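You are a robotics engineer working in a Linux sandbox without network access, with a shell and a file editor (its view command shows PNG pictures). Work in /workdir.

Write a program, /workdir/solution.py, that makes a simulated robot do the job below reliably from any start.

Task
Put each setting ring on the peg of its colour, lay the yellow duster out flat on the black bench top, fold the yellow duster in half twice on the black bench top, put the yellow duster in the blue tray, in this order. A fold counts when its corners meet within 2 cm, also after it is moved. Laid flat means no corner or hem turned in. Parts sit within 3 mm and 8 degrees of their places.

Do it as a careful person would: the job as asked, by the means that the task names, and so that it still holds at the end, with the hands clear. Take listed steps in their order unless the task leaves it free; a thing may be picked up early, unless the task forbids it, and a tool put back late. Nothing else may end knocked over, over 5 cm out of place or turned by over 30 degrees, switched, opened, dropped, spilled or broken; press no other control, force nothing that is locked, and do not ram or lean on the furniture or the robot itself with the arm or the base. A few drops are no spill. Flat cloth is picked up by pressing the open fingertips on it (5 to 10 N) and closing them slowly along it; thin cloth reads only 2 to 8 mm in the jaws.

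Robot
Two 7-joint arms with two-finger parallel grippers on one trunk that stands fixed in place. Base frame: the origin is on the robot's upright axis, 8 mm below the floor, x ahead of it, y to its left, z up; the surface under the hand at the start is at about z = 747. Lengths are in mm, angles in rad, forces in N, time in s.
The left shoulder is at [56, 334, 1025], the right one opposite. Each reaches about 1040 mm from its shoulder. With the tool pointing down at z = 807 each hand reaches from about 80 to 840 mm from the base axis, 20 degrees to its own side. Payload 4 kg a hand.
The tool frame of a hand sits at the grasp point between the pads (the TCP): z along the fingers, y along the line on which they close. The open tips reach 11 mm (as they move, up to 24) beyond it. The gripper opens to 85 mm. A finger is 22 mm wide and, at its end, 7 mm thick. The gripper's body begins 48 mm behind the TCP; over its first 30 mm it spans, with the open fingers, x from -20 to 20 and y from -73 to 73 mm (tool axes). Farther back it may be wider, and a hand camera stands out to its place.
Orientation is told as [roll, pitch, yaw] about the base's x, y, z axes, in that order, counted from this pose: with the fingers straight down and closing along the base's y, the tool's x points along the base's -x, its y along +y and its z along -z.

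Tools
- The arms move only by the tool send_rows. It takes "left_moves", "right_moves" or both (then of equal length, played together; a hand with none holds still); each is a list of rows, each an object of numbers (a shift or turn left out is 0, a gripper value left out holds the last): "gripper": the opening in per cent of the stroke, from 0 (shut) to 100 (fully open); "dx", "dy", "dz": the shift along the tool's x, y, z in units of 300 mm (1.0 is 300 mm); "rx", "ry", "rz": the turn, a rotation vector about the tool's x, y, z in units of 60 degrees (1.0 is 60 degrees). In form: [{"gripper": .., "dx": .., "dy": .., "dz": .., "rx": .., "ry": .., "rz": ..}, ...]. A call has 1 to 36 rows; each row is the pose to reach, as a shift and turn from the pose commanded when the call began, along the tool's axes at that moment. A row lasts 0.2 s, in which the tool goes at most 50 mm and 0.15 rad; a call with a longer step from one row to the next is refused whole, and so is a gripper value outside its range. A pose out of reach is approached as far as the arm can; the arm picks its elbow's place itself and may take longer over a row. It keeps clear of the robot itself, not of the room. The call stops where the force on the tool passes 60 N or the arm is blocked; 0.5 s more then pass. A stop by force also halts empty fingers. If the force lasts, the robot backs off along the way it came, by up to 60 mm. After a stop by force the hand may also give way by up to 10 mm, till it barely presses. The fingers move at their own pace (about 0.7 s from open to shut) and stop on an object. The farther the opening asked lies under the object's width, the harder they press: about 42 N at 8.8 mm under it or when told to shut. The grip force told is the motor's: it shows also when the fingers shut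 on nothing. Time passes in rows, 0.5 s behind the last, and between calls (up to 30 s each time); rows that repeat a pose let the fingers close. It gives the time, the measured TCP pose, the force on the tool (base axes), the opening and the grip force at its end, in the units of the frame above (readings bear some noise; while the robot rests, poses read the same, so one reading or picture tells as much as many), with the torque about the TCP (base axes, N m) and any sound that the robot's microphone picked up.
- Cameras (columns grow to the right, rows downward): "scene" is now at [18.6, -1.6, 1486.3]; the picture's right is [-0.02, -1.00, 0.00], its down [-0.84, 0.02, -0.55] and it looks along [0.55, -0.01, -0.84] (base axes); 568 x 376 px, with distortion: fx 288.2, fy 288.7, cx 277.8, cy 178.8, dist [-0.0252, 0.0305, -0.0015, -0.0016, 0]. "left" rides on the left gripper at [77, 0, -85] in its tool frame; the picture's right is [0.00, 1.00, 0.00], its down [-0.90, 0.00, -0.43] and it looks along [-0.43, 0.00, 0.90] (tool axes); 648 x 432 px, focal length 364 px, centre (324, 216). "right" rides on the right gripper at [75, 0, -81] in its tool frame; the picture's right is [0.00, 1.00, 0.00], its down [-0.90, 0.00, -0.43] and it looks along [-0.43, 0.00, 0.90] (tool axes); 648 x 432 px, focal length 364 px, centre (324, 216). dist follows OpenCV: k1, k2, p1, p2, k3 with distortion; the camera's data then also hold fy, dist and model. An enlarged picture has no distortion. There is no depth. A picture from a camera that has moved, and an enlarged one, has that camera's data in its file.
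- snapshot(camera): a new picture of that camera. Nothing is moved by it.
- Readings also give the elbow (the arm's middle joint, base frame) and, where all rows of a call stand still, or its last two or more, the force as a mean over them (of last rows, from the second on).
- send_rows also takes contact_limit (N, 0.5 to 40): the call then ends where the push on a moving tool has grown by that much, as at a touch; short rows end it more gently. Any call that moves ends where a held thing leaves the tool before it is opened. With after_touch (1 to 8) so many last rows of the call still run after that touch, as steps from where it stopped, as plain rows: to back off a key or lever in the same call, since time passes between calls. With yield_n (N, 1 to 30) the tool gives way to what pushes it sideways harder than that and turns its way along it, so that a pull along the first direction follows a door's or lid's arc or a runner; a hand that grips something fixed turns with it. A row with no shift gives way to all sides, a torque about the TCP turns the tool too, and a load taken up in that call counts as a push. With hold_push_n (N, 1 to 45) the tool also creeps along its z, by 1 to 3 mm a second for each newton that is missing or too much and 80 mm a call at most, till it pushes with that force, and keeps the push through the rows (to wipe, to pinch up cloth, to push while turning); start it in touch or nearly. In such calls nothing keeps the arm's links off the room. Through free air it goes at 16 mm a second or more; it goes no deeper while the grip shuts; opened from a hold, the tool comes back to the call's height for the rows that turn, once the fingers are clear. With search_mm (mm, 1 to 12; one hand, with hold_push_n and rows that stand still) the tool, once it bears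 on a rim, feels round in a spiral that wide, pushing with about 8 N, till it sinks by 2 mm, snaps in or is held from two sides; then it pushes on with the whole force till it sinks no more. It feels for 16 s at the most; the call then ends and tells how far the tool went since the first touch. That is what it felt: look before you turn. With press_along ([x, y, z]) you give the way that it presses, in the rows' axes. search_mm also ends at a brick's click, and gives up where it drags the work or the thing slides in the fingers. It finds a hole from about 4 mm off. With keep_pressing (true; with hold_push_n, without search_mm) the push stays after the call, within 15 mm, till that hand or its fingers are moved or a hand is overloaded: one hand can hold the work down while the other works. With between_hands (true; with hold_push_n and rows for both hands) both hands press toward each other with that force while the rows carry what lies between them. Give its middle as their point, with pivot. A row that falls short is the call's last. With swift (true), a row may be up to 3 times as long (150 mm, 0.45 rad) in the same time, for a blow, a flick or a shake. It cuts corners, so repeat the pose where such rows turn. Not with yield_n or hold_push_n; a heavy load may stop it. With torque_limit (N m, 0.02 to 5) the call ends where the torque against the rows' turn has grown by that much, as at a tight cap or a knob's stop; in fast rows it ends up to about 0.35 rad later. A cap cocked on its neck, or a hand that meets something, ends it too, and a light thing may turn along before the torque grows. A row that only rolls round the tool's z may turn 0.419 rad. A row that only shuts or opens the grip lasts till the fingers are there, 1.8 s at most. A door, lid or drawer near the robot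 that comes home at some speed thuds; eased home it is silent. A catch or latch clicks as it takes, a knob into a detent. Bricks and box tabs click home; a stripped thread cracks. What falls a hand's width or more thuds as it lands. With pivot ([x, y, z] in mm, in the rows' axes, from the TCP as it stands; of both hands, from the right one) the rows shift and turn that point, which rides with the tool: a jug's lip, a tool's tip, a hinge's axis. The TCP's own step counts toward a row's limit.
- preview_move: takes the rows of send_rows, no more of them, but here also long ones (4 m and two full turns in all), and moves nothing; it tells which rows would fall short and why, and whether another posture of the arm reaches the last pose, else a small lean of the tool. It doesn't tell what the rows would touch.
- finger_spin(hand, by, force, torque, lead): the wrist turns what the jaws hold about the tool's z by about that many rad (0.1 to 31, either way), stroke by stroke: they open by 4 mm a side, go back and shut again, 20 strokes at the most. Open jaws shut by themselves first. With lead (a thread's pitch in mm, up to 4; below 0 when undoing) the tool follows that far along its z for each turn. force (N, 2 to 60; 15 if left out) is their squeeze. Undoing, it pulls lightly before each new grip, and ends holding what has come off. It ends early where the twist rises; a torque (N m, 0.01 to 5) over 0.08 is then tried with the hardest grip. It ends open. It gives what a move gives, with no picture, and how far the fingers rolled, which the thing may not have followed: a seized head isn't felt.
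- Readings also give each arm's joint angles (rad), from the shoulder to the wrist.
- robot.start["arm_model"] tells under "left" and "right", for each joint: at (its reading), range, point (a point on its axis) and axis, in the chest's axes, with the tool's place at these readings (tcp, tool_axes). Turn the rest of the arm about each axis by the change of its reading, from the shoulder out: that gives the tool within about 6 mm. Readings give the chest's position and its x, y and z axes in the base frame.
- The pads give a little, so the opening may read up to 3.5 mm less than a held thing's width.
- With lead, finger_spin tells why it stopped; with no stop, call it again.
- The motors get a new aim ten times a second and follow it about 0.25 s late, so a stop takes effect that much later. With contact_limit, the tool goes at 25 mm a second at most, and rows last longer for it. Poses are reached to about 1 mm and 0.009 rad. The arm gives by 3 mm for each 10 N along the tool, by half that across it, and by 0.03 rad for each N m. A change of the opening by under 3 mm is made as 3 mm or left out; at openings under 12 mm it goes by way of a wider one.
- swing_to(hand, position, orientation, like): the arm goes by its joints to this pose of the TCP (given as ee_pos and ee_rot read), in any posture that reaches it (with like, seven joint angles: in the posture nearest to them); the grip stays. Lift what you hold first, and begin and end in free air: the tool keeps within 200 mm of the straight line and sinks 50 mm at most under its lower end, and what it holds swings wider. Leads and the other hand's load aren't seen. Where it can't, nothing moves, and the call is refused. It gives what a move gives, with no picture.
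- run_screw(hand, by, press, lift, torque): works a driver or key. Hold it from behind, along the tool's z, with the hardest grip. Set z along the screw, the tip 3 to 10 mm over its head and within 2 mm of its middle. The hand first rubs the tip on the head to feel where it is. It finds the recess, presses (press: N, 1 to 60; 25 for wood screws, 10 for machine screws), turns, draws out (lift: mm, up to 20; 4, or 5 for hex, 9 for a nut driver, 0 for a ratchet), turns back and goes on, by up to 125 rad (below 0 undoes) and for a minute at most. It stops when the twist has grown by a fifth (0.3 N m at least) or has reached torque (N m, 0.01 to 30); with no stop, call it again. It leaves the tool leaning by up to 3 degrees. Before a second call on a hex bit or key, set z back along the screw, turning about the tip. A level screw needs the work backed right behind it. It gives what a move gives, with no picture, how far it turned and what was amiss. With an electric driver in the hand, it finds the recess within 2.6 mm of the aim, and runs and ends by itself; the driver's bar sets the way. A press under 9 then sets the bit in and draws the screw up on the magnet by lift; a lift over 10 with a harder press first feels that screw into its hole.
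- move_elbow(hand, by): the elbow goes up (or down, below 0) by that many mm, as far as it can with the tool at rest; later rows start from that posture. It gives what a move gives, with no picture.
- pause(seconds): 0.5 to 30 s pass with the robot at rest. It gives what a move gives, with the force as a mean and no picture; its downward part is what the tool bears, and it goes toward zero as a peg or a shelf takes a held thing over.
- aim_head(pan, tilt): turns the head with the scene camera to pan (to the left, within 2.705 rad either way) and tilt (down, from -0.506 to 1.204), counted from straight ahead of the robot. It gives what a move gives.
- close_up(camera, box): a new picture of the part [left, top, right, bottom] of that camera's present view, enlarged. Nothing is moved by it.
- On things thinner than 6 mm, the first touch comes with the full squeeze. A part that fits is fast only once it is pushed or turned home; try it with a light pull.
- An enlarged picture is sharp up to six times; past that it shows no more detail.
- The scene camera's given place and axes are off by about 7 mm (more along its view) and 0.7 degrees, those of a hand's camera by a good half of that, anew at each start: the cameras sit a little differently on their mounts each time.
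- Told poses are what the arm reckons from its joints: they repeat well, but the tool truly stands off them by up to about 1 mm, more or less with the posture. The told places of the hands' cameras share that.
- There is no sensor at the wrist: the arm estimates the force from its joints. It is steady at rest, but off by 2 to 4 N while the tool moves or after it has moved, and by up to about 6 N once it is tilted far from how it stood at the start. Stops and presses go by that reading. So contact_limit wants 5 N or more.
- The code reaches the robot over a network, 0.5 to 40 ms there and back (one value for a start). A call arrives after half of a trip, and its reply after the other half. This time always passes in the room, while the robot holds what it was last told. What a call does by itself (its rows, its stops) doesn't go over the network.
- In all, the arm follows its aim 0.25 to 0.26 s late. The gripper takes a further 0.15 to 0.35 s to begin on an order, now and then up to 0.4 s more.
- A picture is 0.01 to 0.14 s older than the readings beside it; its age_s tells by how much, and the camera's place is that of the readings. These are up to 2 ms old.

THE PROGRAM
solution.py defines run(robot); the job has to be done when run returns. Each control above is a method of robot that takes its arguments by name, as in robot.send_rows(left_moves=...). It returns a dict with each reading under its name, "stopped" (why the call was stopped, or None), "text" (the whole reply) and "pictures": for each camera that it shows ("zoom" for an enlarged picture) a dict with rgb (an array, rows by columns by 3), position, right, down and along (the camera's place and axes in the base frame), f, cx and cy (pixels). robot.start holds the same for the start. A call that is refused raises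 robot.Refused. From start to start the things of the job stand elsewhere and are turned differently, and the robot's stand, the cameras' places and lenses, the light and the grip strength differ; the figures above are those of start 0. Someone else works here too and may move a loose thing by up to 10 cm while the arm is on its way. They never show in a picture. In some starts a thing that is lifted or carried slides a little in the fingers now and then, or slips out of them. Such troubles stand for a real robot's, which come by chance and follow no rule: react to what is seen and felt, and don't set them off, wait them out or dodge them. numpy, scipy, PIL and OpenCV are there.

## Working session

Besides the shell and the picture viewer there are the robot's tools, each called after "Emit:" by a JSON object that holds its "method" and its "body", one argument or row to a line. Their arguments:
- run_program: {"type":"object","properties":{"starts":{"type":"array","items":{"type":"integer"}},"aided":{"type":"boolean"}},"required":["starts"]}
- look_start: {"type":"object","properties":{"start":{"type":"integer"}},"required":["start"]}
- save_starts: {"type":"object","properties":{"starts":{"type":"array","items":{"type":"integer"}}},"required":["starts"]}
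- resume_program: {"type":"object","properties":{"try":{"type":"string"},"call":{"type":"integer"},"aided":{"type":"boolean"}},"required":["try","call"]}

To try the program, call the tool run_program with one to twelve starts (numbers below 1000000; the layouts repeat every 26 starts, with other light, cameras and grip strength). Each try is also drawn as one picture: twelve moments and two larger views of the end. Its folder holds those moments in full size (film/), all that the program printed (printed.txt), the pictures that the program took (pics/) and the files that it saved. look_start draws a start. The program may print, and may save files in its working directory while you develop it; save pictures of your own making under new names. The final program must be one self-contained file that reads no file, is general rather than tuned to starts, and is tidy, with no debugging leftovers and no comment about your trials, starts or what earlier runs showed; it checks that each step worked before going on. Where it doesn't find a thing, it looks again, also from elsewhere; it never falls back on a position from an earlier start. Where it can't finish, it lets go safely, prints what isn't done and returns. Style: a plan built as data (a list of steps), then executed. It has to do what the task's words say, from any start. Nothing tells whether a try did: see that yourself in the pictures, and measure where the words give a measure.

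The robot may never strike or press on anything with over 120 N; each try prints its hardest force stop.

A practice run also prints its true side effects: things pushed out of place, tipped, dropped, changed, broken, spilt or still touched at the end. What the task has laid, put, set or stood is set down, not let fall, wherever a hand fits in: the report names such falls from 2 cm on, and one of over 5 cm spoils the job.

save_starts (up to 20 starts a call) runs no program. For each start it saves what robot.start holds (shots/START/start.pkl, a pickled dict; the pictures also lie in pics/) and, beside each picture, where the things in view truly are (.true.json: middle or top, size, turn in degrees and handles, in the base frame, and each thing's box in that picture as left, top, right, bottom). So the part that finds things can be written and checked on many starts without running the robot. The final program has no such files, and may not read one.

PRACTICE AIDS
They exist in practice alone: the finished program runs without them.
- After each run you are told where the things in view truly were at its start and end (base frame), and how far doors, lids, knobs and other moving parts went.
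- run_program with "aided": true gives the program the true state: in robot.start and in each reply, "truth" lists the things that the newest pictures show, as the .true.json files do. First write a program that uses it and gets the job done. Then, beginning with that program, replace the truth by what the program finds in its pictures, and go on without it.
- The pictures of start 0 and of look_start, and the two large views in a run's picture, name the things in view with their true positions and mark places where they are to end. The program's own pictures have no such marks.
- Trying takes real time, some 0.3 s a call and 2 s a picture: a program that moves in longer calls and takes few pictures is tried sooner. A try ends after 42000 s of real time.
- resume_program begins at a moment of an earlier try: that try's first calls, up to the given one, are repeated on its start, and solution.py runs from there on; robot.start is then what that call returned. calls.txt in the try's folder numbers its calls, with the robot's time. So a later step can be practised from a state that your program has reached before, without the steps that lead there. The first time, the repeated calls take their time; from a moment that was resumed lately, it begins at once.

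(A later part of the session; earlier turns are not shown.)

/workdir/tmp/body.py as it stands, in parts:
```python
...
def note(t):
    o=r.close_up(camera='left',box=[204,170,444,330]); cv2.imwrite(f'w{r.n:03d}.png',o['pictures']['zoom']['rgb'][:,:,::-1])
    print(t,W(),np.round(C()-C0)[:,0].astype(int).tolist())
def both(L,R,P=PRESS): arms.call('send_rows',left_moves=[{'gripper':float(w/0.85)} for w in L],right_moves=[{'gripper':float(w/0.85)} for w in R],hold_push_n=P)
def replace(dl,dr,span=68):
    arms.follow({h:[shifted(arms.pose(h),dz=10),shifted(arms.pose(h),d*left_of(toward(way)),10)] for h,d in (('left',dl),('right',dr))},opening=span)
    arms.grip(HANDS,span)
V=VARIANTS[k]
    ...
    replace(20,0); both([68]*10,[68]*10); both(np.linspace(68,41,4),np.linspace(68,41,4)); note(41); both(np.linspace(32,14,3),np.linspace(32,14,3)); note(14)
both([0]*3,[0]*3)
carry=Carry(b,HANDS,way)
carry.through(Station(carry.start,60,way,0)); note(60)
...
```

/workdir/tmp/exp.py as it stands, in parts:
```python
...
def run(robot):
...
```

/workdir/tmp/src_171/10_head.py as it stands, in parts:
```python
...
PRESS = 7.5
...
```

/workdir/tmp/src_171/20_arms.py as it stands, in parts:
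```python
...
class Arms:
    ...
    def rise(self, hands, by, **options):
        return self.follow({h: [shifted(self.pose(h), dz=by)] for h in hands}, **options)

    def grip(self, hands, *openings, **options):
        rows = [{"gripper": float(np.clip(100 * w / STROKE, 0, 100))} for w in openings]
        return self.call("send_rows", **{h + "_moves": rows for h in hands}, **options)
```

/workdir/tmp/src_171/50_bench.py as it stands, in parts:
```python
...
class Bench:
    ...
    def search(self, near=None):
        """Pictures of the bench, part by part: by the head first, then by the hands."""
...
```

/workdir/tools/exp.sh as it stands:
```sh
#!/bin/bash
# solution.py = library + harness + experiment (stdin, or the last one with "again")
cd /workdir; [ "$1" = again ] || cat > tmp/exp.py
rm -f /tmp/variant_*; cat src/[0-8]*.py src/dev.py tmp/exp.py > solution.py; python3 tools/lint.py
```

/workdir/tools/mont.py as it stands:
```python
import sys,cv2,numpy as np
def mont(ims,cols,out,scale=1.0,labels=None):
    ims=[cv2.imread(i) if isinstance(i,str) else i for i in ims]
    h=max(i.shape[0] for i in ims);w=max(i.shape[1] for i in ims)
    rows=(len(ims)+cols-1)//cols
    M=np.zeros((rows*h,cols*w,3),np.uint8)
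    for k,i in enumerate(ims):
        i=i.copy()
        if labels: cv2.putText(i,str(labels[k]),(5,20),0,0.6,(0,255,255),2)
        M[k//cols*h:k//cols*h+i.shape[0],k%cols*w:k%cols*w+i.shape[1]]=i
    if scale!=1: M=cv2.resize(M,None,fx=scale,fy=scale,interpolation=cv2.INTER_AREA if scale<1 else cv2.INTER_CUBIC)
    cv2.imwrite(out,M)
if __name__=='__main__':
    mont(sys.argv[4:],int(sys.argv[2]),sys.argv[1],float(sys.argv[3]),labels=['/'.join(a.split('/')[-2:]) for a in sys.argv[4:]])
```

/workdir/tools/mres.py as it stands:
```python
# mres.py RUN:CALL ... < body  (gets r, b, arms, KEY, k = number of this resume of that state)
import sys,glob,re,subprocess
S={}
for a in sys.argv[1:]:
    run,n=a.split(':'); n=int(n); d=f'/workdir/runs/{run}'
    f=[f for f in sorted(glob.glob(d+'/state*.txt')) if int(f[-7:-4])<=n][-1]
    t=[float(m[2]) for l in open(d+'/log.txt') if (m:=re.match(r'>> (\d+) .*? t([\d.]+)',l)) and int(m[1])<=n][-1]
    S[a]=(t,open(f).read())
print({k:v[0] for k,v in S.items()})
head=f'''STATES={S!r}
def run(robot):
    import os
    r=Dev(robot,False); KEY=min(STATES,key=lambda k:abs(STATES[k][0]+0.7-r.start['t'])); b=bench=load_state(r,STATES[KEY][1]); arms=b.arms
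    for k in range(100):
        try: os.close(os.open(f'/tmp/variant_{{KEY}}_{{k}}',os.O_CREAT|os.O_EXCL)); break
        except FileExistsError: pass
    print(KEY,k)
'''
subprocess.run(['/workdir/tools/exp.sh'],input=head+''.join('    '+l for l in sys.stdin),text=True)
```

Emit:
{"method": "resume_program", "body": {
  "try": "153_start156",
  "call": 232,
  "aided": true
}}

```text
start 156: the program ran to its end; ended at 455 s after 19 calls; force stops 0; side effects: none; picture: runs/173_start156/film.png
truly, at the start (base frame, mm): wooden peg stand middle [696.0, 267.0, 761.0], turned 75.0 degrees; white-banded setting ring middle [662.0, 454.0, 749.0], turned 118.0 degrees; blue-banded setting ring middle [471.0, 411.0, 749.0], turned -167.0 degrees; green-banded setting ring middle [348.0, 120.0, 749.0], turned -132.0 degrees; red-banded setting ring middle [406.0, 462.0, 749.0], turned -8.0 degrees; yellow duster middle [745.0, -39.0, 764.0], its own corners [[665.0, 9.0, 743.0], [665.0, -128.0, 743.0], [812.0, -10.0, 768.0], [707.0, 97.0, 743.0]], 23% lying open; black bench top top [636.0, -14.0, 742.0], turned -86.0 degrees; tray top [559.0, -272.0, 746.0], turned -99.0 degrees; blue tray middle [559.0, -272.0, 754.0], turned -99.0 degrees
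truly, at the end (base frame, mm): wooden peg stand middle [694.0, 265.0, 761.0], turned 75.0 degrees; white-banded setting ring middle [671.0, 183.0, 767.0], turned -96.0 degrees; blue-banded setting ring middle [685.0, 231.0, 767.0], turned -140.0 degrees; green-banded setting ring middle [699.0, 285.0, 767.0], turned -59.0 degrees; red-banded setting ring middle [715.0, 342.0, 767.0], turned 1.0 degrees; yellow duster middle [390.0, 20.0, 746.0], its own corners [[310.0, 107.0, 743.0], [305.0, 103.0, 745.0], [276.0, 73.0, 746.0], [306.0, 96.0, 749.0]], 27% lying open; black bench top top [636.0, -14.0, 742.0], turned -86.0 degrees; tray top [559.0, -272.0, 746.0], turned -99.0 degrees; blue tray middle [559.0, -272.0, 754.0], turned -99.0 degrees; orange rubber stop middle [480.0, 702.0, 750.0], turned -86.0 degrees; brass thumb nut middle [347.0, 744.0, 750.0], turned -86.0 degrees
153_start156:232 1
41 [41.6, 41.3] [-12, -12, 14, 14]
14 [14.4, 14.1] [-25, -24, 27, 27]
60 [4.0, 5.6] [-56, -53, 49, 52]
hem [6, 41, 37, 13, 48, 8]
```

```bash
cd /workdir && python3 tools/mont.py tmp/a.png 4 0.55 runs/172_start156/w*.png runs/172_start156/v*.png runs/173_start156/w*.png runs/173_start156/v*.png; grep '>> .* send' runs/173_start156/log.txt | cut -c1-200 | tail -5
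```

```text
>> 12 send_ 2 5s t440.8 | l [424.8, 148.5, 822.8] y-91 F[1.3, 1.0, 0.5] w4.0 e212 j-1.9 | r [423.7, 8.3, 823.1] y90 F[0.7, 0.4, 0.7] w5.6 e-121 j-2.2
>> 14 send_ 31 37s t448.5 | l [459.1, 105.2, 776.4] y-86 F[0.8, 2.7, 2.9] w4.0 e177 j-1.8 | r [467.6, -33.8, 775.9] y94 F[1.0, -0.6, -0.2] w5.1 e-129 j-1.8
>> 15 send_ 1 5s t449.7 | l [459.4, 104.9, 775.7] y-86 F[1.13, 3.1, 2.39] w33.9 e176 j-1.8 | r [467.6, -33.7, 776.2] y94 F[1.13, -1.08, 0.47] w34.4 e-129 j-1.8
>> 16 send_ 4 3s t451.0 | l [482.5, 105.4, 878.8] y-86 F[3.0, 0.4, 1.5] w33.9 e190 j-1.9 | r [492.1, -32.8, 878.3] y94 F[0.5, 0.4, 0.7] w34.4 e-145 j-1.9
>> 17 send_ 15 2s t454.6 | l [331.2, 400.5, 1029.4] y180 F[2.2, -0.4, 1.6] w33.9 e334 j0.3 | r [329.9, -399.0, 1030.8] y180 F[1.3, -0.5, 1.7] w34.4 e-335 j0.2
```

View /workdir/tmp/a.png

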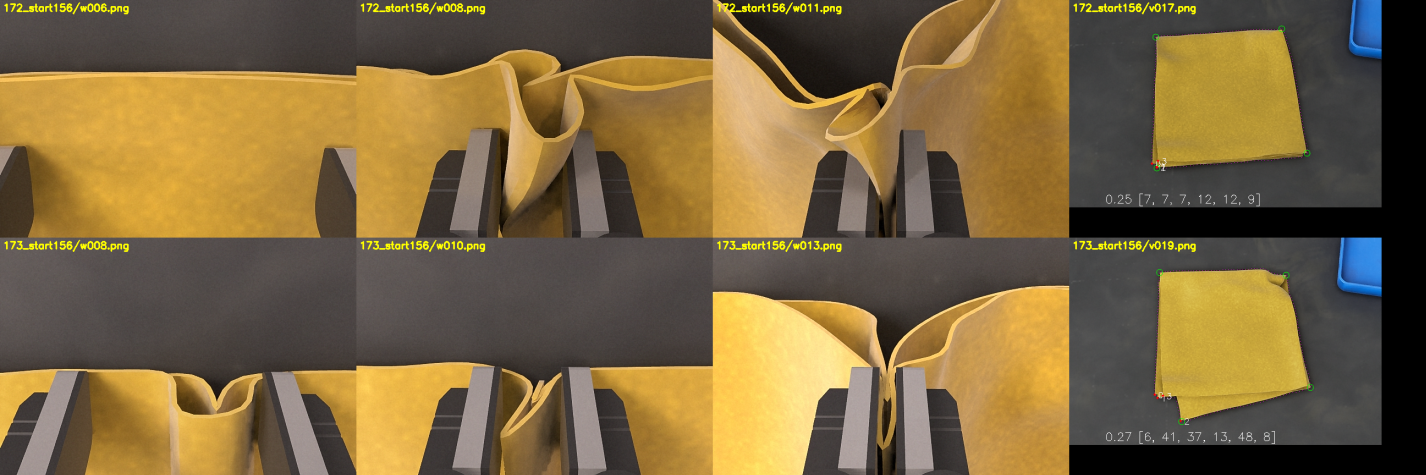

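```bash
cd /workdir && export PYTHONPATH=$PYTHONPATH:tools && python3 - <<'E'
s=open('tmp/body.py').read()
s=s.replace("both([0]*3,[0]*3)\n","""if V.startswith('tent'):
    arms.rise(['left'],14); arms.grip(['right'],*[68]*5,hold_push_n=PRESS); arms.grip(['right'],*np.linspace(68,14,7),0,0,hold_push_n=PRESS)
    arms.rise(['right'],int(V[4:])); note('r')
    arms.rise(['left'],-15); arms.grip(['left'],*[68]*5,hold_push_n=PRESS); arms.grip(['left'],*np.linspace(68,41,4),hold_push_n=PRESS); note(41)
    arms.grip(['left'],*np.linspace(32,14,3),hold_push_n=PRESS); note(14); arms.grip(['left'],0,0,hold_push_n=PRESS)
else: both([0]*3,[0]*3)
""")
open('tmp/body.py','w').write(s)
E
(echo "VARIANTS=['tent25']"; cat tmp/body.py) | python3 tools/mres.py 153_start156:232 153_start158:278
```

```text
{'153_start156:232': 425.6, '153_start158:278': 511.4}
```

Emit:
{"method": "resume_program", "body": {
  "try": "153_start156",
  "call": 232,
  "aided": true
}}

```text
start 156: the program ran to its end; ended at 461 s after 23 calls; force stops 0; side effects: none; picture: runs/174_start156/film.png
truly, at the start (base frame, mm): wooden peg stand middle [696.0, 267.0, 761.0], turned 75.0 degrees; white-banded setting ring middle [662.0, 454.0, 749.0], turned 118.0 degrees; blue-banded setting ring middle [471.0, 411.0, 749.0], turned -167.0 degrees; green-banded setting ring middle [348.0, 120.0, 749.0], turned -132.0 degrees; red-banded setting ring middle [406.0, 462.0, 749.0], turned -8.0 degrees; yellow duster middle [745.0, -39.0, 764.0], its own corners [[665.0, 9.0, 743.0], [665.0, -128.0, 743.0], [812.0, -10.0, 768.0], [707.0, 97.0, 743.0]], 23% lying open; black bench top top [636.0, -14.0, 742.0], turned -86.0 degrees; tray top [559.0, -272.0, 746.0], turned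 -99.0 degrees; blue tray middle [559.0, -272.0, 754.0], turned -99.0 degrees
truly, at the end (base frame, mm): wooden peg stand middle [694.0, 265.0, 761.0], turned 75.0 degrees; white-banded setting ring middle [671.0, 183.0, 767.0], turned -96.0 degrees; blue-banded setting ring middle [685.0, 231.0, 767.0], turned -140.0 degrees; green-banded setting ring middle [699.0, 285.0, 767.0], turned -59.0 degrees; red-banded setting ring middle [715.0, 342.0, 767.0], turned 1.0 degrees; yellow duster middle [386.0, 15.0, 750.0], its own corners [[316.0, 123.0, 743.0], [268.0, 23.0, 743.0], [280.0, 24.0, 753.0], [300.0, 84.0, 743.0]], 29% lying open; black bench top top [636.0, -14.0, 742.0], turned -86.0 degrees; tray top [559.0, -272.0, 746.0], turned -99.0 degrees; blue tray middle [559.0, -272.0, 754.0], turned -99.0 degrees; orange rubber stop middle [480.0, 702.0, 750.0], turned -86.0 degrees; brass thumb nut middle [347.0, 744.0, 750.0], turned -86.0 degrees
153_start156:232 0
r [68.0, 4.0] [-14, -13, 9, 9]
41 [41.6, 4.0] [-25, -25, 21, 21]
14 [14.1, 4.0] [-40, -39, 31, 33]
60 [9.9, 4.0] [-65, -62, 44, 46]
tent25 [110, 15, 64, 42, 105, 68]
```

```bash
cd /workdir && python3 tools/mont.py tmp/a.png 5 0.5 runs/174_start156/w*.png runs/174_start156/v*.png
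```

```text
(no output)
```

View /workdir/tmp/a.png

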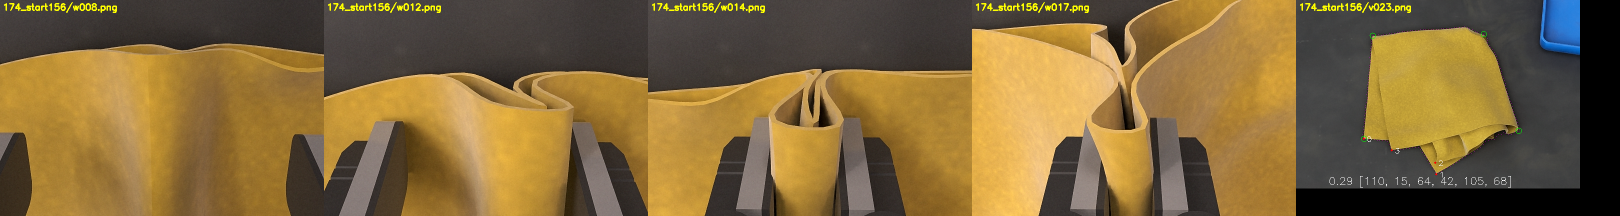

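```bash
cd /workdir && ls runs/171_start209/v*.png | wc -l; python3 - <<'E'
import re,glob,subprocess
t=open('/workdir/runs/171_start209/log.txt').read()
# pictures taken from rest (preceded by a scene snapshot)
ns=[int(m[1])+1 for m in re.finditer(r">> (\d+) snapshot \{'camera': 'scene'\}",t)]
fs=[f for n in ns for f in glob.glob(f'/workdir/runs/171_start209/v{n:03d}.png')]
print(len(fs))
subprocess.run(['python3','tools/mont.py','tmp/a.png','8','0.37',*fs[1:57]])
E
```

```text
64
42
```

View /workdir/tmp/a.png

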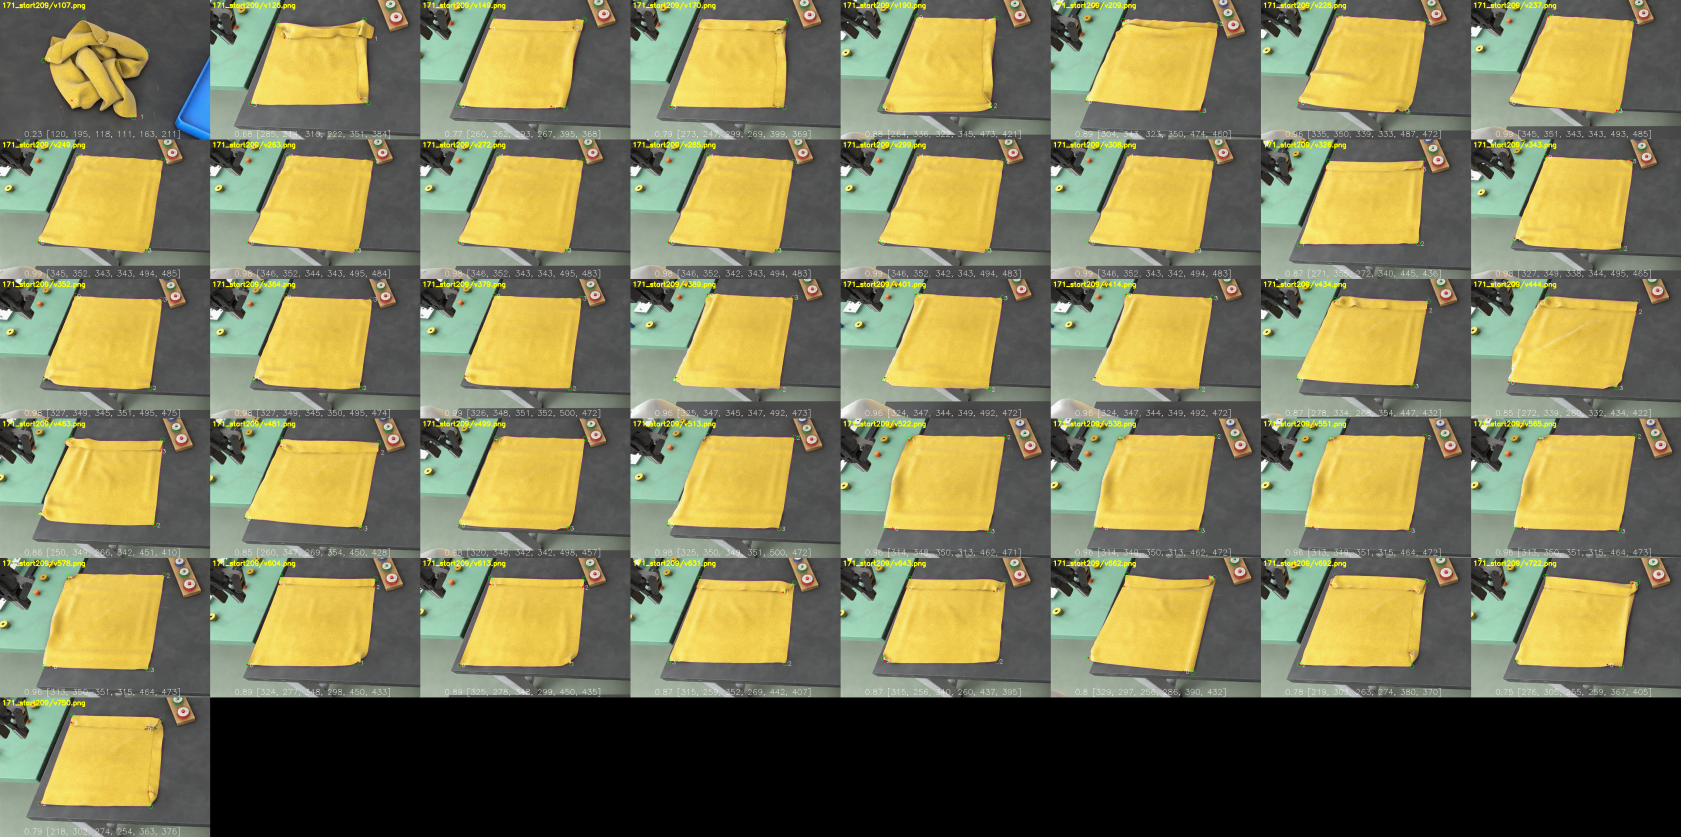

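```bash
cd /workdir && grep -E "rect|runway|TRUE 0.9|ear " runs/171_start209/log.txt | cut -c1-150 | sed -n '5,52p'; grep -n "def room" -A22 src/50_bench.py; python3 tools/mont.py tmp/a.png 3 0.9 runs/171_start209/v{228,308,499}.png
```

```text
#201   runway [561.9 294.3] -2.52 -28.81
#220   runway [254.1 306.4] 177.48 -75.08
#228 TRUE 0.96 [335, 350, 339, 333, 487, 472] [[245, 481, 747], [579, 453, 747], [553, 103, 747], [217, 149, 747]]
#228   rect [336.  354.3 337.2 345.1] misfit 11.21 blunt 20.6 wavy 13.26 area 1.07
#228   ear [219.8 139.6] 42.49
#237 TRUE 0.99 [345, 351, 343, 343, 493, 485] [[234, 479, 747], [578, 451, 747], [551, 101, 747], [209, 136, 740]]
#249 TRUE 0.99 [345, 352, 343, 343, 494, 485] [[234, 479, 747], [578, 451, 747], [551, 100, 747], [209, 136, 740]]
#263 TRUE 0.98 [346, 352, 344, 343, 495, 484] [[233, 480, 747], [578, 451, 747], [551, 100, 747], [209, 137, 740]]
#263   ear [208.2 128.4] 40.65
#272 TRUE 0.98 [346, 352, 343, 343, 495, 483] [[233, 480, 747], [578, 451, 747], [551, 100, 747], [210, 137, 739]]
#272   rect [345.1 353.3 349.2 355. ] misfit 5.54 blunt 12.96 wavy 10.93 area 1.05
#285 TRUE 0.98 [346, 352, 342, 343, 494, 483] [[233, 480, 747], [578, 451, 747], [550, 100, 747], [210, 137, 739]]
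#299 TRUE 0.99 [346, 352, 342, 343, 494, 483] [[233, 480, 747], [578, 451, 747], [550, 100, 747], [210, 137, 739]]
#299   ear [208.  127.2] 36.85
#308 TRUE 0.99 [346, 352, 343, 342, 494, 483] [[233, 480, 747], [578, 451, 747], [550, 100, 747], [209, 138, 739]]
#308   rect [345.1 355.2 347.1 356. ] misfit 5.76 blunt 12.85 wavy 11.39 area 1.05
#308   rect [345.1 355.2 347.1 356. ] misfit 5.76 blunt 12.85 wavy 11.39 area 1.05
#318   runway [561.9 294.3] -2.52 -28.81
#335   runway [254.1 306.4] 177.48 -75.34
#343 TRUE 0.98 [327, 349, 338, 344, 495, 465] [[587, 470, 755], [260, 478, 749], [227, 130, 749], [565, 126, 757]]
#343   rect [347.1 355.7 343.  348. ] misfit 7.61 blunt 24.85 wavy 12.89 area 1.06
#343   ear [572.9 123.6] 36.28
#352 TRUE 0.98 [327, 349, 345, 351, 495, 475] [[587, 470, 755], [260, 478, 749], [227, 130, 749], [572, 119, 755]]
#364 TRUE 0.98 [327, 349, 345, 350, 495, 474] [[587, 470, 753], [260, 478, 749], [227, 130, 749], [572, 120, 754]]
#379 TRUE 0.99 [326, 348, 351, 352, 500, 472] [[585, 473, 754], [259, 475, 750], [221, 129, 747], [572, 121, 754]]
#379   ear [256.4 483.6] 26.85
#389 TRUE 0.96 [325, 347, 345, 347, 492, 473] [[563, 488, 751], [238, 500, 734], [202, 154, 730], [546, 141, 754]]
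#389   rect [352.2 350.4 340.  342.2] misfit 6.21 blunt 21.78 wavy 14.42 area 1.03
#401 TRUE 0.96 [324, 347, 344, 349, 492, 472] [[562, 490, 753], [238, 500, 734], [202, 154, 730], [545, 141, 754]]
#414 TRUE 0.96 [324, 347, 344, 349, 492, 472] [[562, 490, 753], [238, 500, 734], [202, 154, 730], [545, 141, 754]]
#414   rect [352.2 352.4 340.  343.2] misfit 6.73 blunt 23.56 wavy 14.42 area 1.03
#414   rect [352.2 352.4 340.  343.2] misfit 6.73 blunt 23.56 wavy 14.42 area 1.03
#425   runway [545.9 294.3] -2.52 -31.06
#455   runway [561.9 294.3] -2.52 -34.81
#472   runway [561.9 294.3] -2.52 -28.81
#491   runway [254.1 306.4] 177.48 -75.37
#499 TRUE 0.98 [320, 348, 342, 342, 498, 457] [[237, 479, 747], [556, 454, 757], [567, 106, 754], [226, 137, 747]]
#499   rect [348.2 356.  335.6 347.3] misfit 10.9 blunt 19.72 wavy 15.21 area 1.07
#499   ear [575.2 462.2] 42.31
#507   ear [226.2 135.2] 34.15
#513 TRUE 0.98 [325, 350, 349, 351, 500, 472] [[261, 502, 740], [585, 481, 755], [596, 131, 754], [247, 151, 747]]
#513   rect [356.6 346.2 352.6 347.3] misfit 5.95 blunt 14.12 wavy 10.89 area 1.04
#513   ear [613.6 478.1] 35.69
#522 TRUE 0.96 [314, 348, 350, 313, 462, 471] [[302, 483, 706], [612, 506, 756], [628, 158, 754], [278, 173, 747]]
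#538 TRUE 0.96 [314, 349, 350, 313, 462, 472] [[302, 483, 706], [612, 507, 756], [628, 158, 754], [278, 173, 747]]
#551 TRUE 0.96 [313, 349, 351, 315, 464, 472] [[302, 485, 706], [611, 507, 756], [628, 158, 754], [277, 173, 747]]
#551   rect [359.2 357.  346.8 309.1] misfit 33.21 blunt 46.18 wavy 12.74 area 1.06
#565 TRUE 0.96 [313, 350, 351, 315, 464, 473] [[302, 485, 706], [611, 508, 755], [628, 158, 754], [277, 173, 747]]
46:    def room(self, *ignored):
47-        """A function that tells how far points are from things and from the bench's edges."""
48-        free = np.ones((300, 300), np.uint8)
49-        for outline in self.others(*ignored):
50-            cv2.fillPoly(free, [np.int32(np.round(outline / 5 + [0, 150]))], 0)
51-        far = 5 * np.float32(ndimage.distance_transform_edt(free) - ndimage.distance_transform_edt(1 - free))
52-
53:        def room_at(points, edges=True):
54-            room = read_off(far, points / 5 + [0, 150])
55-            inside = np.min([(points - point) @ inward for point, inward in self.edges], axis=0)
56-            return np.minimum(room, 18 + 0.6 * inside) if edges else room
57-
58-        return room_at
59-
60-    def aim(self, pan, tilt):
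61-        if self.head != (pan, tilt):
62-            self.arms.call("aim_head", pan=pan, tilt=tilt)
63-            self.head = pan, tilt
64-
65-    def go(self, targets, height=CLEAR_HEIGHT, **options):
66-        """Takes hands to poses by way of a height that clears what stands on the bench."""
67-        def raised(p):
68-            return shifted(p, dz=max(0.0, self.level(height) - p[2]))
69-
70-        self.arms.follow({h: [raised(self.arms.pose(h)), raised(p), p]
71-                          for h, p in targets.items()}, **options)
72-
73-    def rest(self):
74-        """Takes both hands out of the way, with the elbows up and the wrists unwound."""
75-        away = {h: REST[h] for h in HANDS if dist(self.arms.position(h), REST[h][:3]) > 20}
```

View /workdir/tmp/a.png

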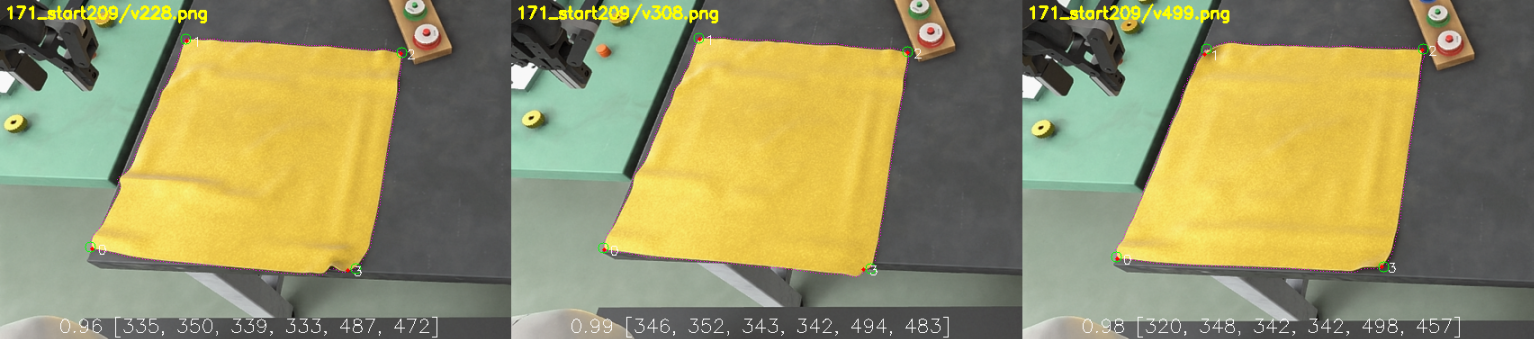

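```bash
cd /workdir && cat > tools/pats.py <<'E'
import re,glob,sys,numpy as np
rej=[];acc=[];E=[]
for f in sorted(glob.glob('runs/[12][0-9][0-9]_*/log.txt')):
    if int(f[5:8])<int(sys.argv[1]): continue
    L=[l for l in open(f).read().split('\n') if l.startswith('#')]; T=None; ears=0
    for i,l in enumerate(L[:-2]):
        if ' TRUE ' in l:
            C=np.array(eval(l[l.index('[['):]))
            if ears: E.append((int(np.median(np.linalg.norm(C-T,axis=1))),int(np.linalg.norm(C-T-np.median(C-T,0),axis=1).max())))
            T=C; tl=l; ears=0
        if '  ear ' in l: ears+=1
        if ' rect ' in l and ' rect ' in L[i-1] and ' rect ' not in L[i+1]:
            sp=eval(re.search(r'\[[\d, ]+\]',tl)[0]); m=[round(float(x)) for x in re.findall(r'(?:misfit|blunt|wavy) ([\d.]+)',l)]
            (acc if 'STEP' in L[i+1] else rej).append((min(sp[4:]),min(sp[:4]),m,f[14:17]+l.split()[0]))
print('accepted',len(acc),*[a[:3] for a in sorted(acc)[:14]]); print('rejected',*sorted(rej)); print('ears (drag, opened)',*sorted(E))
E
python3 tools/pats.py 149 | sed 's/, /,/g'
```

```text
accepted 54 (487,346,[5,13,6]) (488,346,[2,11,4]) (489,348,[2,11,7]) (489,348,[5,10,7]) (490,346,[2,8,6]) (491,345,[3,11,7]) (491,346,[3,11,6]) (491,347,[6,11,6]) (491,348,[2,10,5]) (491,349,[2,11,7]) (492,348,[3,7,4]) (493,347,[6,9,6]) (493,348,[2,10,6]) (493,348,[3,10,7])
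rejected (464,313,[33,45,13],'209#578') (472,324,[7,24,14],'209#414') (481,338,[9,16,13],'211#526') (483,340,[7,15,5],'164#625') (483,342,[6,13,11],'209#308') (489,346,[6,15,8],'158#419') (492,341,[6,16,6],'157#238')
ears (drag,opened) (0,0) (0,0) (0,0) (0,1) (0,1) (0,1) (0,1) (0,1) (0,1) (0,1) (0,1) (0,2) (0,2) (0,2) (0,2) (0,2) (0,3) (0,4) (0,4) (0,4) (0,5) (0,5) (0,5) (0,5) (0,6) (0,7) (0,7) (0,9) (0,9) (0,10) (0,10) (0,12) (0,12) (0,12) (0,14) (0,14) (0,14) (0,15) (0,16) (1,4) (1,7) (1,12) (2,14) (4,11) (5,5) (6,5) (6,13) (7,13) (9,12) (12,10) (14,18) (18,30) (26,5) (26,10) (28,12) (29,1) (31,3) (31,17) (32,8) (34,10) (36,11) (39,55)
```

```bash
cd /workdir && cat > tools/f2i.py <<'E'
# per F2: inner hem (far,near), the legs' lengths before, and each corner's excess length after
import re,glob,sys,pickle,numpy as np
rows=[]
for f in sorted(glob.glob('runs/[12][0-9][0-9]_*/log.txt')):
    if int(f[5:8])<int(sys.argv[1]): continue
    parts=open(f).read().split(' STEP '); n=0
    for p1,p2 in zip(parts,parts[1:]):
        if not(p2.startswith('fold the duster in half again') and p1.startswith('fold the duster in half\n') and 'runway' in p2): continue
        tr=lambda p:[np.array(eval(x)) for x in re.findall(r'TRUE .*? (\[\[.*)',p)]
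        F,T=tr(p1)[0],tr(p2); n+=1
        if len(T)<2: continue
        a=np.array([float(x) for x in re.search(r'frame \[.*?\] \[(.*?)\]',p1)[1].split()]); lo=np.argsort(-F[:,:2]@a)[:2]; up=[i for i in range(4) if i not in lo]
        g=np.array([eval(x) for x in re.findall(r"'(?:left|right)', (\[.*?\])",p2)[:2]]); op=(g[0]-g[1])/np.linalg.norm(g[0]-g[1]); far=np.array([op[1],-op[0]])
        X=(T[0][:,:2]-g[0])@far; lo=sorted(lo,key=lambda i:-X[i]); up=sorted(up,key=lambda i:-X[i]); o=[up[0],lo[0],lo[1],up[1]]
        m=re.search(r'runway \[(.*?)\] (\S+)',p2); w=np.radians(float(m[2])); Y=-T[-1][:,:2]@[np.cos(w),np.sin(w)]
        e=(Y-abs(X))[o]; e-=(e[0]+e[3])/2; G=np.linalg.norm(T[-1][:,None,:2]-T[-1][:,:2],axis=2).max()
        if np.linalg.norm(T[0][lo]-T[0][up],axis=1).max()>20: continue
        rows.append((int(G),f[14:17],n,'inner %d%d'%tuple(lo),'off up %+.0f lo %+.0f'%(X[up].mean(),X[lo].mean()),'len',int(np.ptp(X[up])),int(np.ptp(X[lo])),np.round(e).astype(int).tolist()))
for r in sorted(rows): print(*r)
E
python3 tools/f2i.py 149 | sed 's/, /,/g'
```

```text
5 159 2 inner 01 off up -2 lo +1 len 348 352 [1,-1,2,-1]
6 133 1 inner 12 off up +3 lo -1 len 350 355 [-3,-2,1,3]
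6 140 1 inner 12 off up +2 lo -2 len 354 354 [-3,2,3,3]
6 222 2 inner 12 off up +2 lo +0 len 351 356 [-3,-2,3,3]
7 210 1 inner 21 off up -1 lo +1 len 356 356 [-3,-1,4,3]
7 212 2 inner 12 off up +2 lo -2 len 355 357 [-2,2,4,2]
7 216 2 inner 23 off up -2 lo +3 len 346 354 [-1,-4,1,1]
7 217 1 inner 21 off up -3 lo -1 len 355 354 [2,2,2,-2]
7 219 1 inner 21 off up -2 lo -1 len 350 358 [2,-2,0,-2]
8 142 1 inner 12 off up -3 lo -1 len 353 353 [1,2,1,-1]
8 144 1 inner 21 off up +1 lo +3 len 353 356 [-4,-1,4,4]
8 165 1 inner 21 off up -1 lo -0 len 353 358 [0,0,2,0]
8 213 1 inner 21 off up -1 lo +0 len 356 356 [-3,1,4,3]
9 132 1 inner 12 off up -1 lo -1 len 356 355 [-3,1,3,3]
9 158 2 inner 32 off up +1 lo -1 len 353 356 [-2,1,1,2]
9 160 1 inner 21 off up +0 lo +3 len 354 355 [-1,0,5,1]
9 162 1 inner 21 off up +0 lo +4 len 356 356 [-2,3,7,2]
9 166 1 inner 21 off up +0 lo +0 len 353 356 [0,0,2,0]
10 141 1 inner 12 off up +4 lo -1 len 349 358 [-3,-2,4,3]
10 160 2 inner 32 off up -2 lo -2 len 352 354 [-2,4,2,2]
10 167 1 inner 12 off up +3 lo -2 len 351 356 [-4,1,1,4]
10 216 1 inner 12 off up +2 lo -3 len 356 351 [-5,4,5,5]
11 218 1 inner 12 off up +3 lo -1 len 352 350 [-2,6,5,2]
12 134 1 inner 23 off up -2 lo +0 len 353 354 [-4,2,2,4]
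12 167 3 inner 01 off up -2 lo -1 len 355 351 [-1,8,7,1]
15 163 2 inner 10 off up +3 lo +0 len 355 354 [-1,2,7,1]
16 222 1 inner 12 off up +0 lo -2 len 352 353 [-2,-1,0,2]
17 156 2 inner 01 off up -0 lo +2 len 352 355 [-4,5,8,4]
18 159 1 inner 01 off up -2 lo +3 len 351 352 [4,7,4,-4]
18 163 1 inner 12 off up +0 lo +0 len 350 355 [-1,8,4,1]
18 214 2 inner 21 off up +1 lo +1 len 354 356 [-1,12,-1,1]
21 161 1 inner 01 off up -3 lo -2 len 354 355 [3,12,-3,-3]
26 208 1 inner 21 off up +1 lo +0 len 351 358 [-2,14,-1,2]
27 167 2 inner 10 off up -0 lo -4 len 352 354 [-1,16,12,1]
29 208 2 inner 30 off up +4 lo -0 len 352 356 [-5,16,16,5]
30 214 1 inner 21 off up -0 lo +2 len 355 357 [1,21,2,-1]
34 158 1 inner 21 off up -4 lo +2 len 353 354 [3,13,4,-3]
43 212 1 inner 12 off up -0 lo -3 len 353 356 [-4,-1,18,4]
50 156 1 inner 12 off up +0 lo -3 len 347 356 [-4,0,22,4]
74 211 1 inner 12 off up +2 lo -1 len 352 353 [-24,16,36,24]
```

```bash
cd /workdir && export PYTHONPATH=$PYTHONPATH:tools && python3 - <<'E'
s=open('tmp/body.py').read()
a=s.index("if V.startswith('tent')"); b=s.index("else: both([0]*3")
s=s[:a]+"""if V.startswith('tent'):
    lift,span=map(int,V[4:].split('/'))
    arms.rise(['left'],16,opening=span); arms.grip(['right'],*[68]*5,hold_push_n=PRESS); arms.grip(['right'],*np.linspace(68,14,7),0,0,hold_push_n=PRESS)
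    arms.rise(['right'],lift); note('r')
    arms.rise(['left'],-10); arms.grip(['left'],*[span]*4,hold_push_n=PRESS); arms.grip(['left'],*np.linspace(span,30,3),hold_push_n=PRESS); note(30)
    arms.grip(['left'],22,14,hold_push_n=PRESS); arms.grip(['left'],0,0,0,hold_push_n=PRESS); note(0)
"""+s[b:]
open('tmp/body.py','w').write(s)
E
(echo "VARIANTS=['tent30/46']"; cat tmp/body.py) | python3 tools/mres.py 153_start156:232 153_start158:278 171_start214:216; grep -E '^>> 21[5-7] ' runs/171_start214/log.txt | cut -c1-120
```

```text
{'153_start156:232': 425.6, '153_start158:278': 511.4, '171_start214:216': 388.1}
>> 215 send_ 3 5s t381.9 | l [440.6, 49.4, 768.7] y-96 F[0.81, -0.19, 2.77] w68.5 e136 j-1.9 | r [427.9, -69.8, 767.5] y
>> 216 send_ 7 40s t388.1 | l [441.4, 48.6, 772.8] y-96 F[0.22, 0.04, 7.7] w13.6 e137 j-1.9 | r [428.5, -69.4, 772.3] y8
>> 217 send_ 3 43s t394.0 | l [440.9, 47.9, 776.2] y-96 F[-1.96, -0.71, 7.68] w4.1 e138 j-1.9 | r [428.7, -67.9, 775.1] 
```

Emit:
{"method": "resume_program", "body": {
  "try": "153_start156",
  "call": 232,
  "aided": true
}}

```text
start 156: the program ran to its end; ended at 456 s after 23 calls; force stops 0; side effects: none; picture: runs/175_start156/film.png
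truly, at the start (base frame, mm): wooden peg stand middle [696.0, 267.0, 761.0], turned 75.0 degrees; white-banded setting ring middle [662.0, 454.0, 749.0], turned 118.0 degrees; blue-banded setting ring middle [471.0, 411.0, 749.0], turned -167.0 degrees; green-banded setting ring middle [348.0, 120.0, 749.0], turned -132.0 degrees; red-banded setting ring middle [406.0, 462.0, 749.0], turned -8.0 degrees; yellow duster middle [745.0, -39.0, 764.0], its own corners [[665.0, 9.0, 743.0], [665.0, -128.0, 743.0], [812.0, -10.0, 768.0], [707.0, 97.0, 743.0]], 23% lying open; black bench top top [636.0, -14.0, 742.0], turned -86.0 degrees; tray top [559.0, -272.0, 746.0], turned -99.0 degrees; blue tray middle [559.0, -272.0, 754.0], turned -99.0 degrees
truly, at the end (base frame, mm): wooden peg stand middle [694.0, 265.0, 761.0], turned 75.0 degrees; white-banded setting ring middle [671.0, 183.0, 767.0], turned -96.0 degrees; blue-banded setting ring middle [685.0, 231.0, 767.0], turned -140.0 degrees; green-banded setting ring middle [699.0, 285.0, 767.0], turned -59.0 degrees; red-banded setting ring middle [715.0, 342.0, 767.0], turned 1.0 degrees; yellow duster middle [395.0, 33.0, 746.0], its own corners [[310.0, 117.0, 743.0], [304.0, 110.0, 743.0], [301.0, 108.0, 751.0], [322.0, 115.0, 748.0]], 26% lying open; black bench top top [636.0, -14.0, 742.0], turned -86.0 degrees; tray top [559.0, -272.0, 746.0], turned -99.0 degrees; blue tray middle [559.0, -272.0, 754.0], turned -99.0 degrees; orange rubber stop middle [480.0, 702.0, 750.0], turned -86.0 degrees; brass thumb nut middle [347.0, 744.0, 750.0], turned -86.0 degrees
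153_start156:232 0
r [45.6, 4.5] [-16, -16, 16, 15]
30 [28.0, 4.0] [-24, -22, 24, 24]
0 [4.8, 4.0] [-32, -29, 35, 42]
60 [4.5, 4.0] [-52, -48, 62, 70]
tent30/46 [9, 8, 22, 13, 15, 19]
```

```bash
cd /workdir && d=$(ls -d runs/* | tail -1); python3 tools/mont.py tmp/a.png 5 0.5 $d/w*.png $d/v*.png
```

```text
(no output)
```

View /workdir/tmp/a.png

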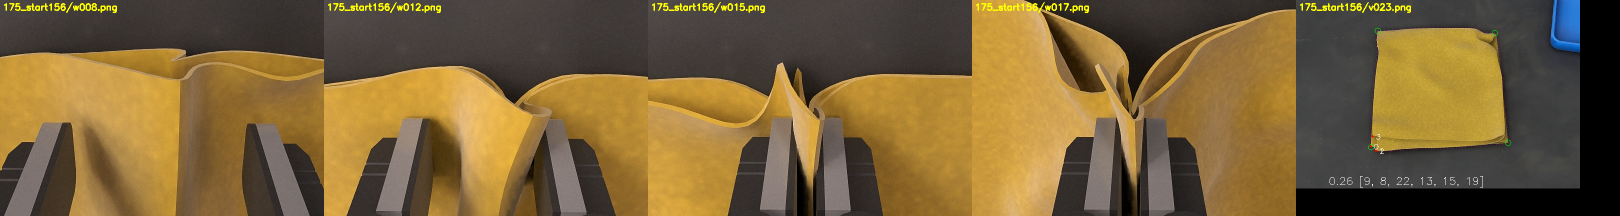

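```bash
cd /workdir && python3 - <<'E'
import re,glob,numpy as np
for f in sorted(glob.glob('runs/171*/log.txt')):
    P=open(f).read().split(' STEP ')
    for p0,p in zip(P,P[1:]):
        if p.startswith('fold the duster in half again') and 'runway' in p:
            T=[np.array(eval(x)) for x in re.findall(r'TRUE .*? (\[\[.*)',p0)[:1]+re.findall(r'TRUE .*? (\[\[.*)',p)]; z=min(t[:,2].min() for t in T[1:])
            print(f[14:17],*[(t[:,2]-z).tolist() for t in T])
E
python3 tools/mont.py tmp/a.png 4 0.75 runs/171_start222/v{562,571,606}.png runs/171_start216/v{603,612,643,289}.png runs/171_start212/v560.png
```

```text
208 [0, 0, 2, 0] [1, 0, 0, 1] [6, 3, 3, 0] [5, 4, 2, 0]
208 [9, 0, 2, 1] [0, 1, 5, 3] [2, 5, 0, 0] [2, 5, 0, 0]
210 [0, 0, 1, 0] [1, 0, 0, 1] [4, 3, 2, 0] [4, 3, 1, 0]
211 [3, 0, 8, 0] [10, 8, 0, 2] [0, 0, 0, 5] [0, 0, 0, 1]
212 [-2, -2, -2, -2] [5, 3, 0, 0] [1, 1, 2, 2] [1, 1, 2, 0]
212 [-2, -2, -2, -2] [4, 2, 2, 2] [0, 0, 9, 8] [0, 0, 7, 6]
213 [0, 0, 3, 3] [1, 0, 0, 4] [4, 3, 2, 0] [4, 3, 2, 0]
214 [0, 1, 3, 2] [1, 0, 0, 3] [4, 2, 2, 0] [4, 1, 2, 0]
214 [7, 0, 0, 0] [8, 0, 0, 3] [11, 2, 0, 0] [9, 2, 0, 0]
216 [5, -1, -3, 0] [6, 1, 4, 5] [0, 0, 9, 10] [0, 0, 8, 9]
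216 [9, 8, 0, -3] [15, 11, 2, 11] [18, 0, 2, 14] [15, 0, 2, 12]
217 [0, 0, 4, 0] [2, 0, 0, 2] [6, 5, 4, 0] [6, 5, 4, 0]
218 [0, 0, 7, 0] [5, 2, 0, 1] [1, 1, 2, 4] [2, 1, 3, 4]
219 [0, 9, 5, 6] [0, 0, 0, 8] [6, 4, 4, 0] [6, 4, 4, 0]
222 [4, 0, 0, 0] [6, 2, 4, 6] [0, 1, 7, 8] [0, 1, 6, 7]
222 [3, 0, 0, 9] [5, 3, 6, 13] [0, 0, 12, 20] [0, 0, 8, 17][ WARN:0@0.016] global loadsave.cpp:275 findDecoder imread_('runs/171_start222/v606.png'): can't open/read file: check file path/integrity
Traceback (most recent call last):
  File "/workdir/tools/mont.py", line 14, in <module>
    mont(sys.argv[4:],int(sys.argv[2]),sys.argv[1],float(sys.argv[3]),labels=['/'.join(a.split('/')[-2:]) for a in sys.argv[4:]])
    ~~~~^^^^^^^^^^^^^^^^^^^^^^^^^^^^^^^^^^^^^^^^^^^^^^^^^^^^^^^^^^^^^^^^^^^^^^^^^^^^^^^^^^^^^^^^^^^^^^^^^^^^^^^^^^^^^^^^^^^^^^^^^
  File "/workdir/tools/mont.py", line 4, in mont
    h=max(i.shape[0] for i in ims);w=max(i.shape[1] for i in ims)
  File "/workdir/tools/mont.py", line 4, in <genexpr>
    h=max(i.shape[0] for i in ims);w=max(i.shape[1] for i in ims)
          ^^^^^^^
AttributeError: 'NoneType' object has no attribute 'shape'
```

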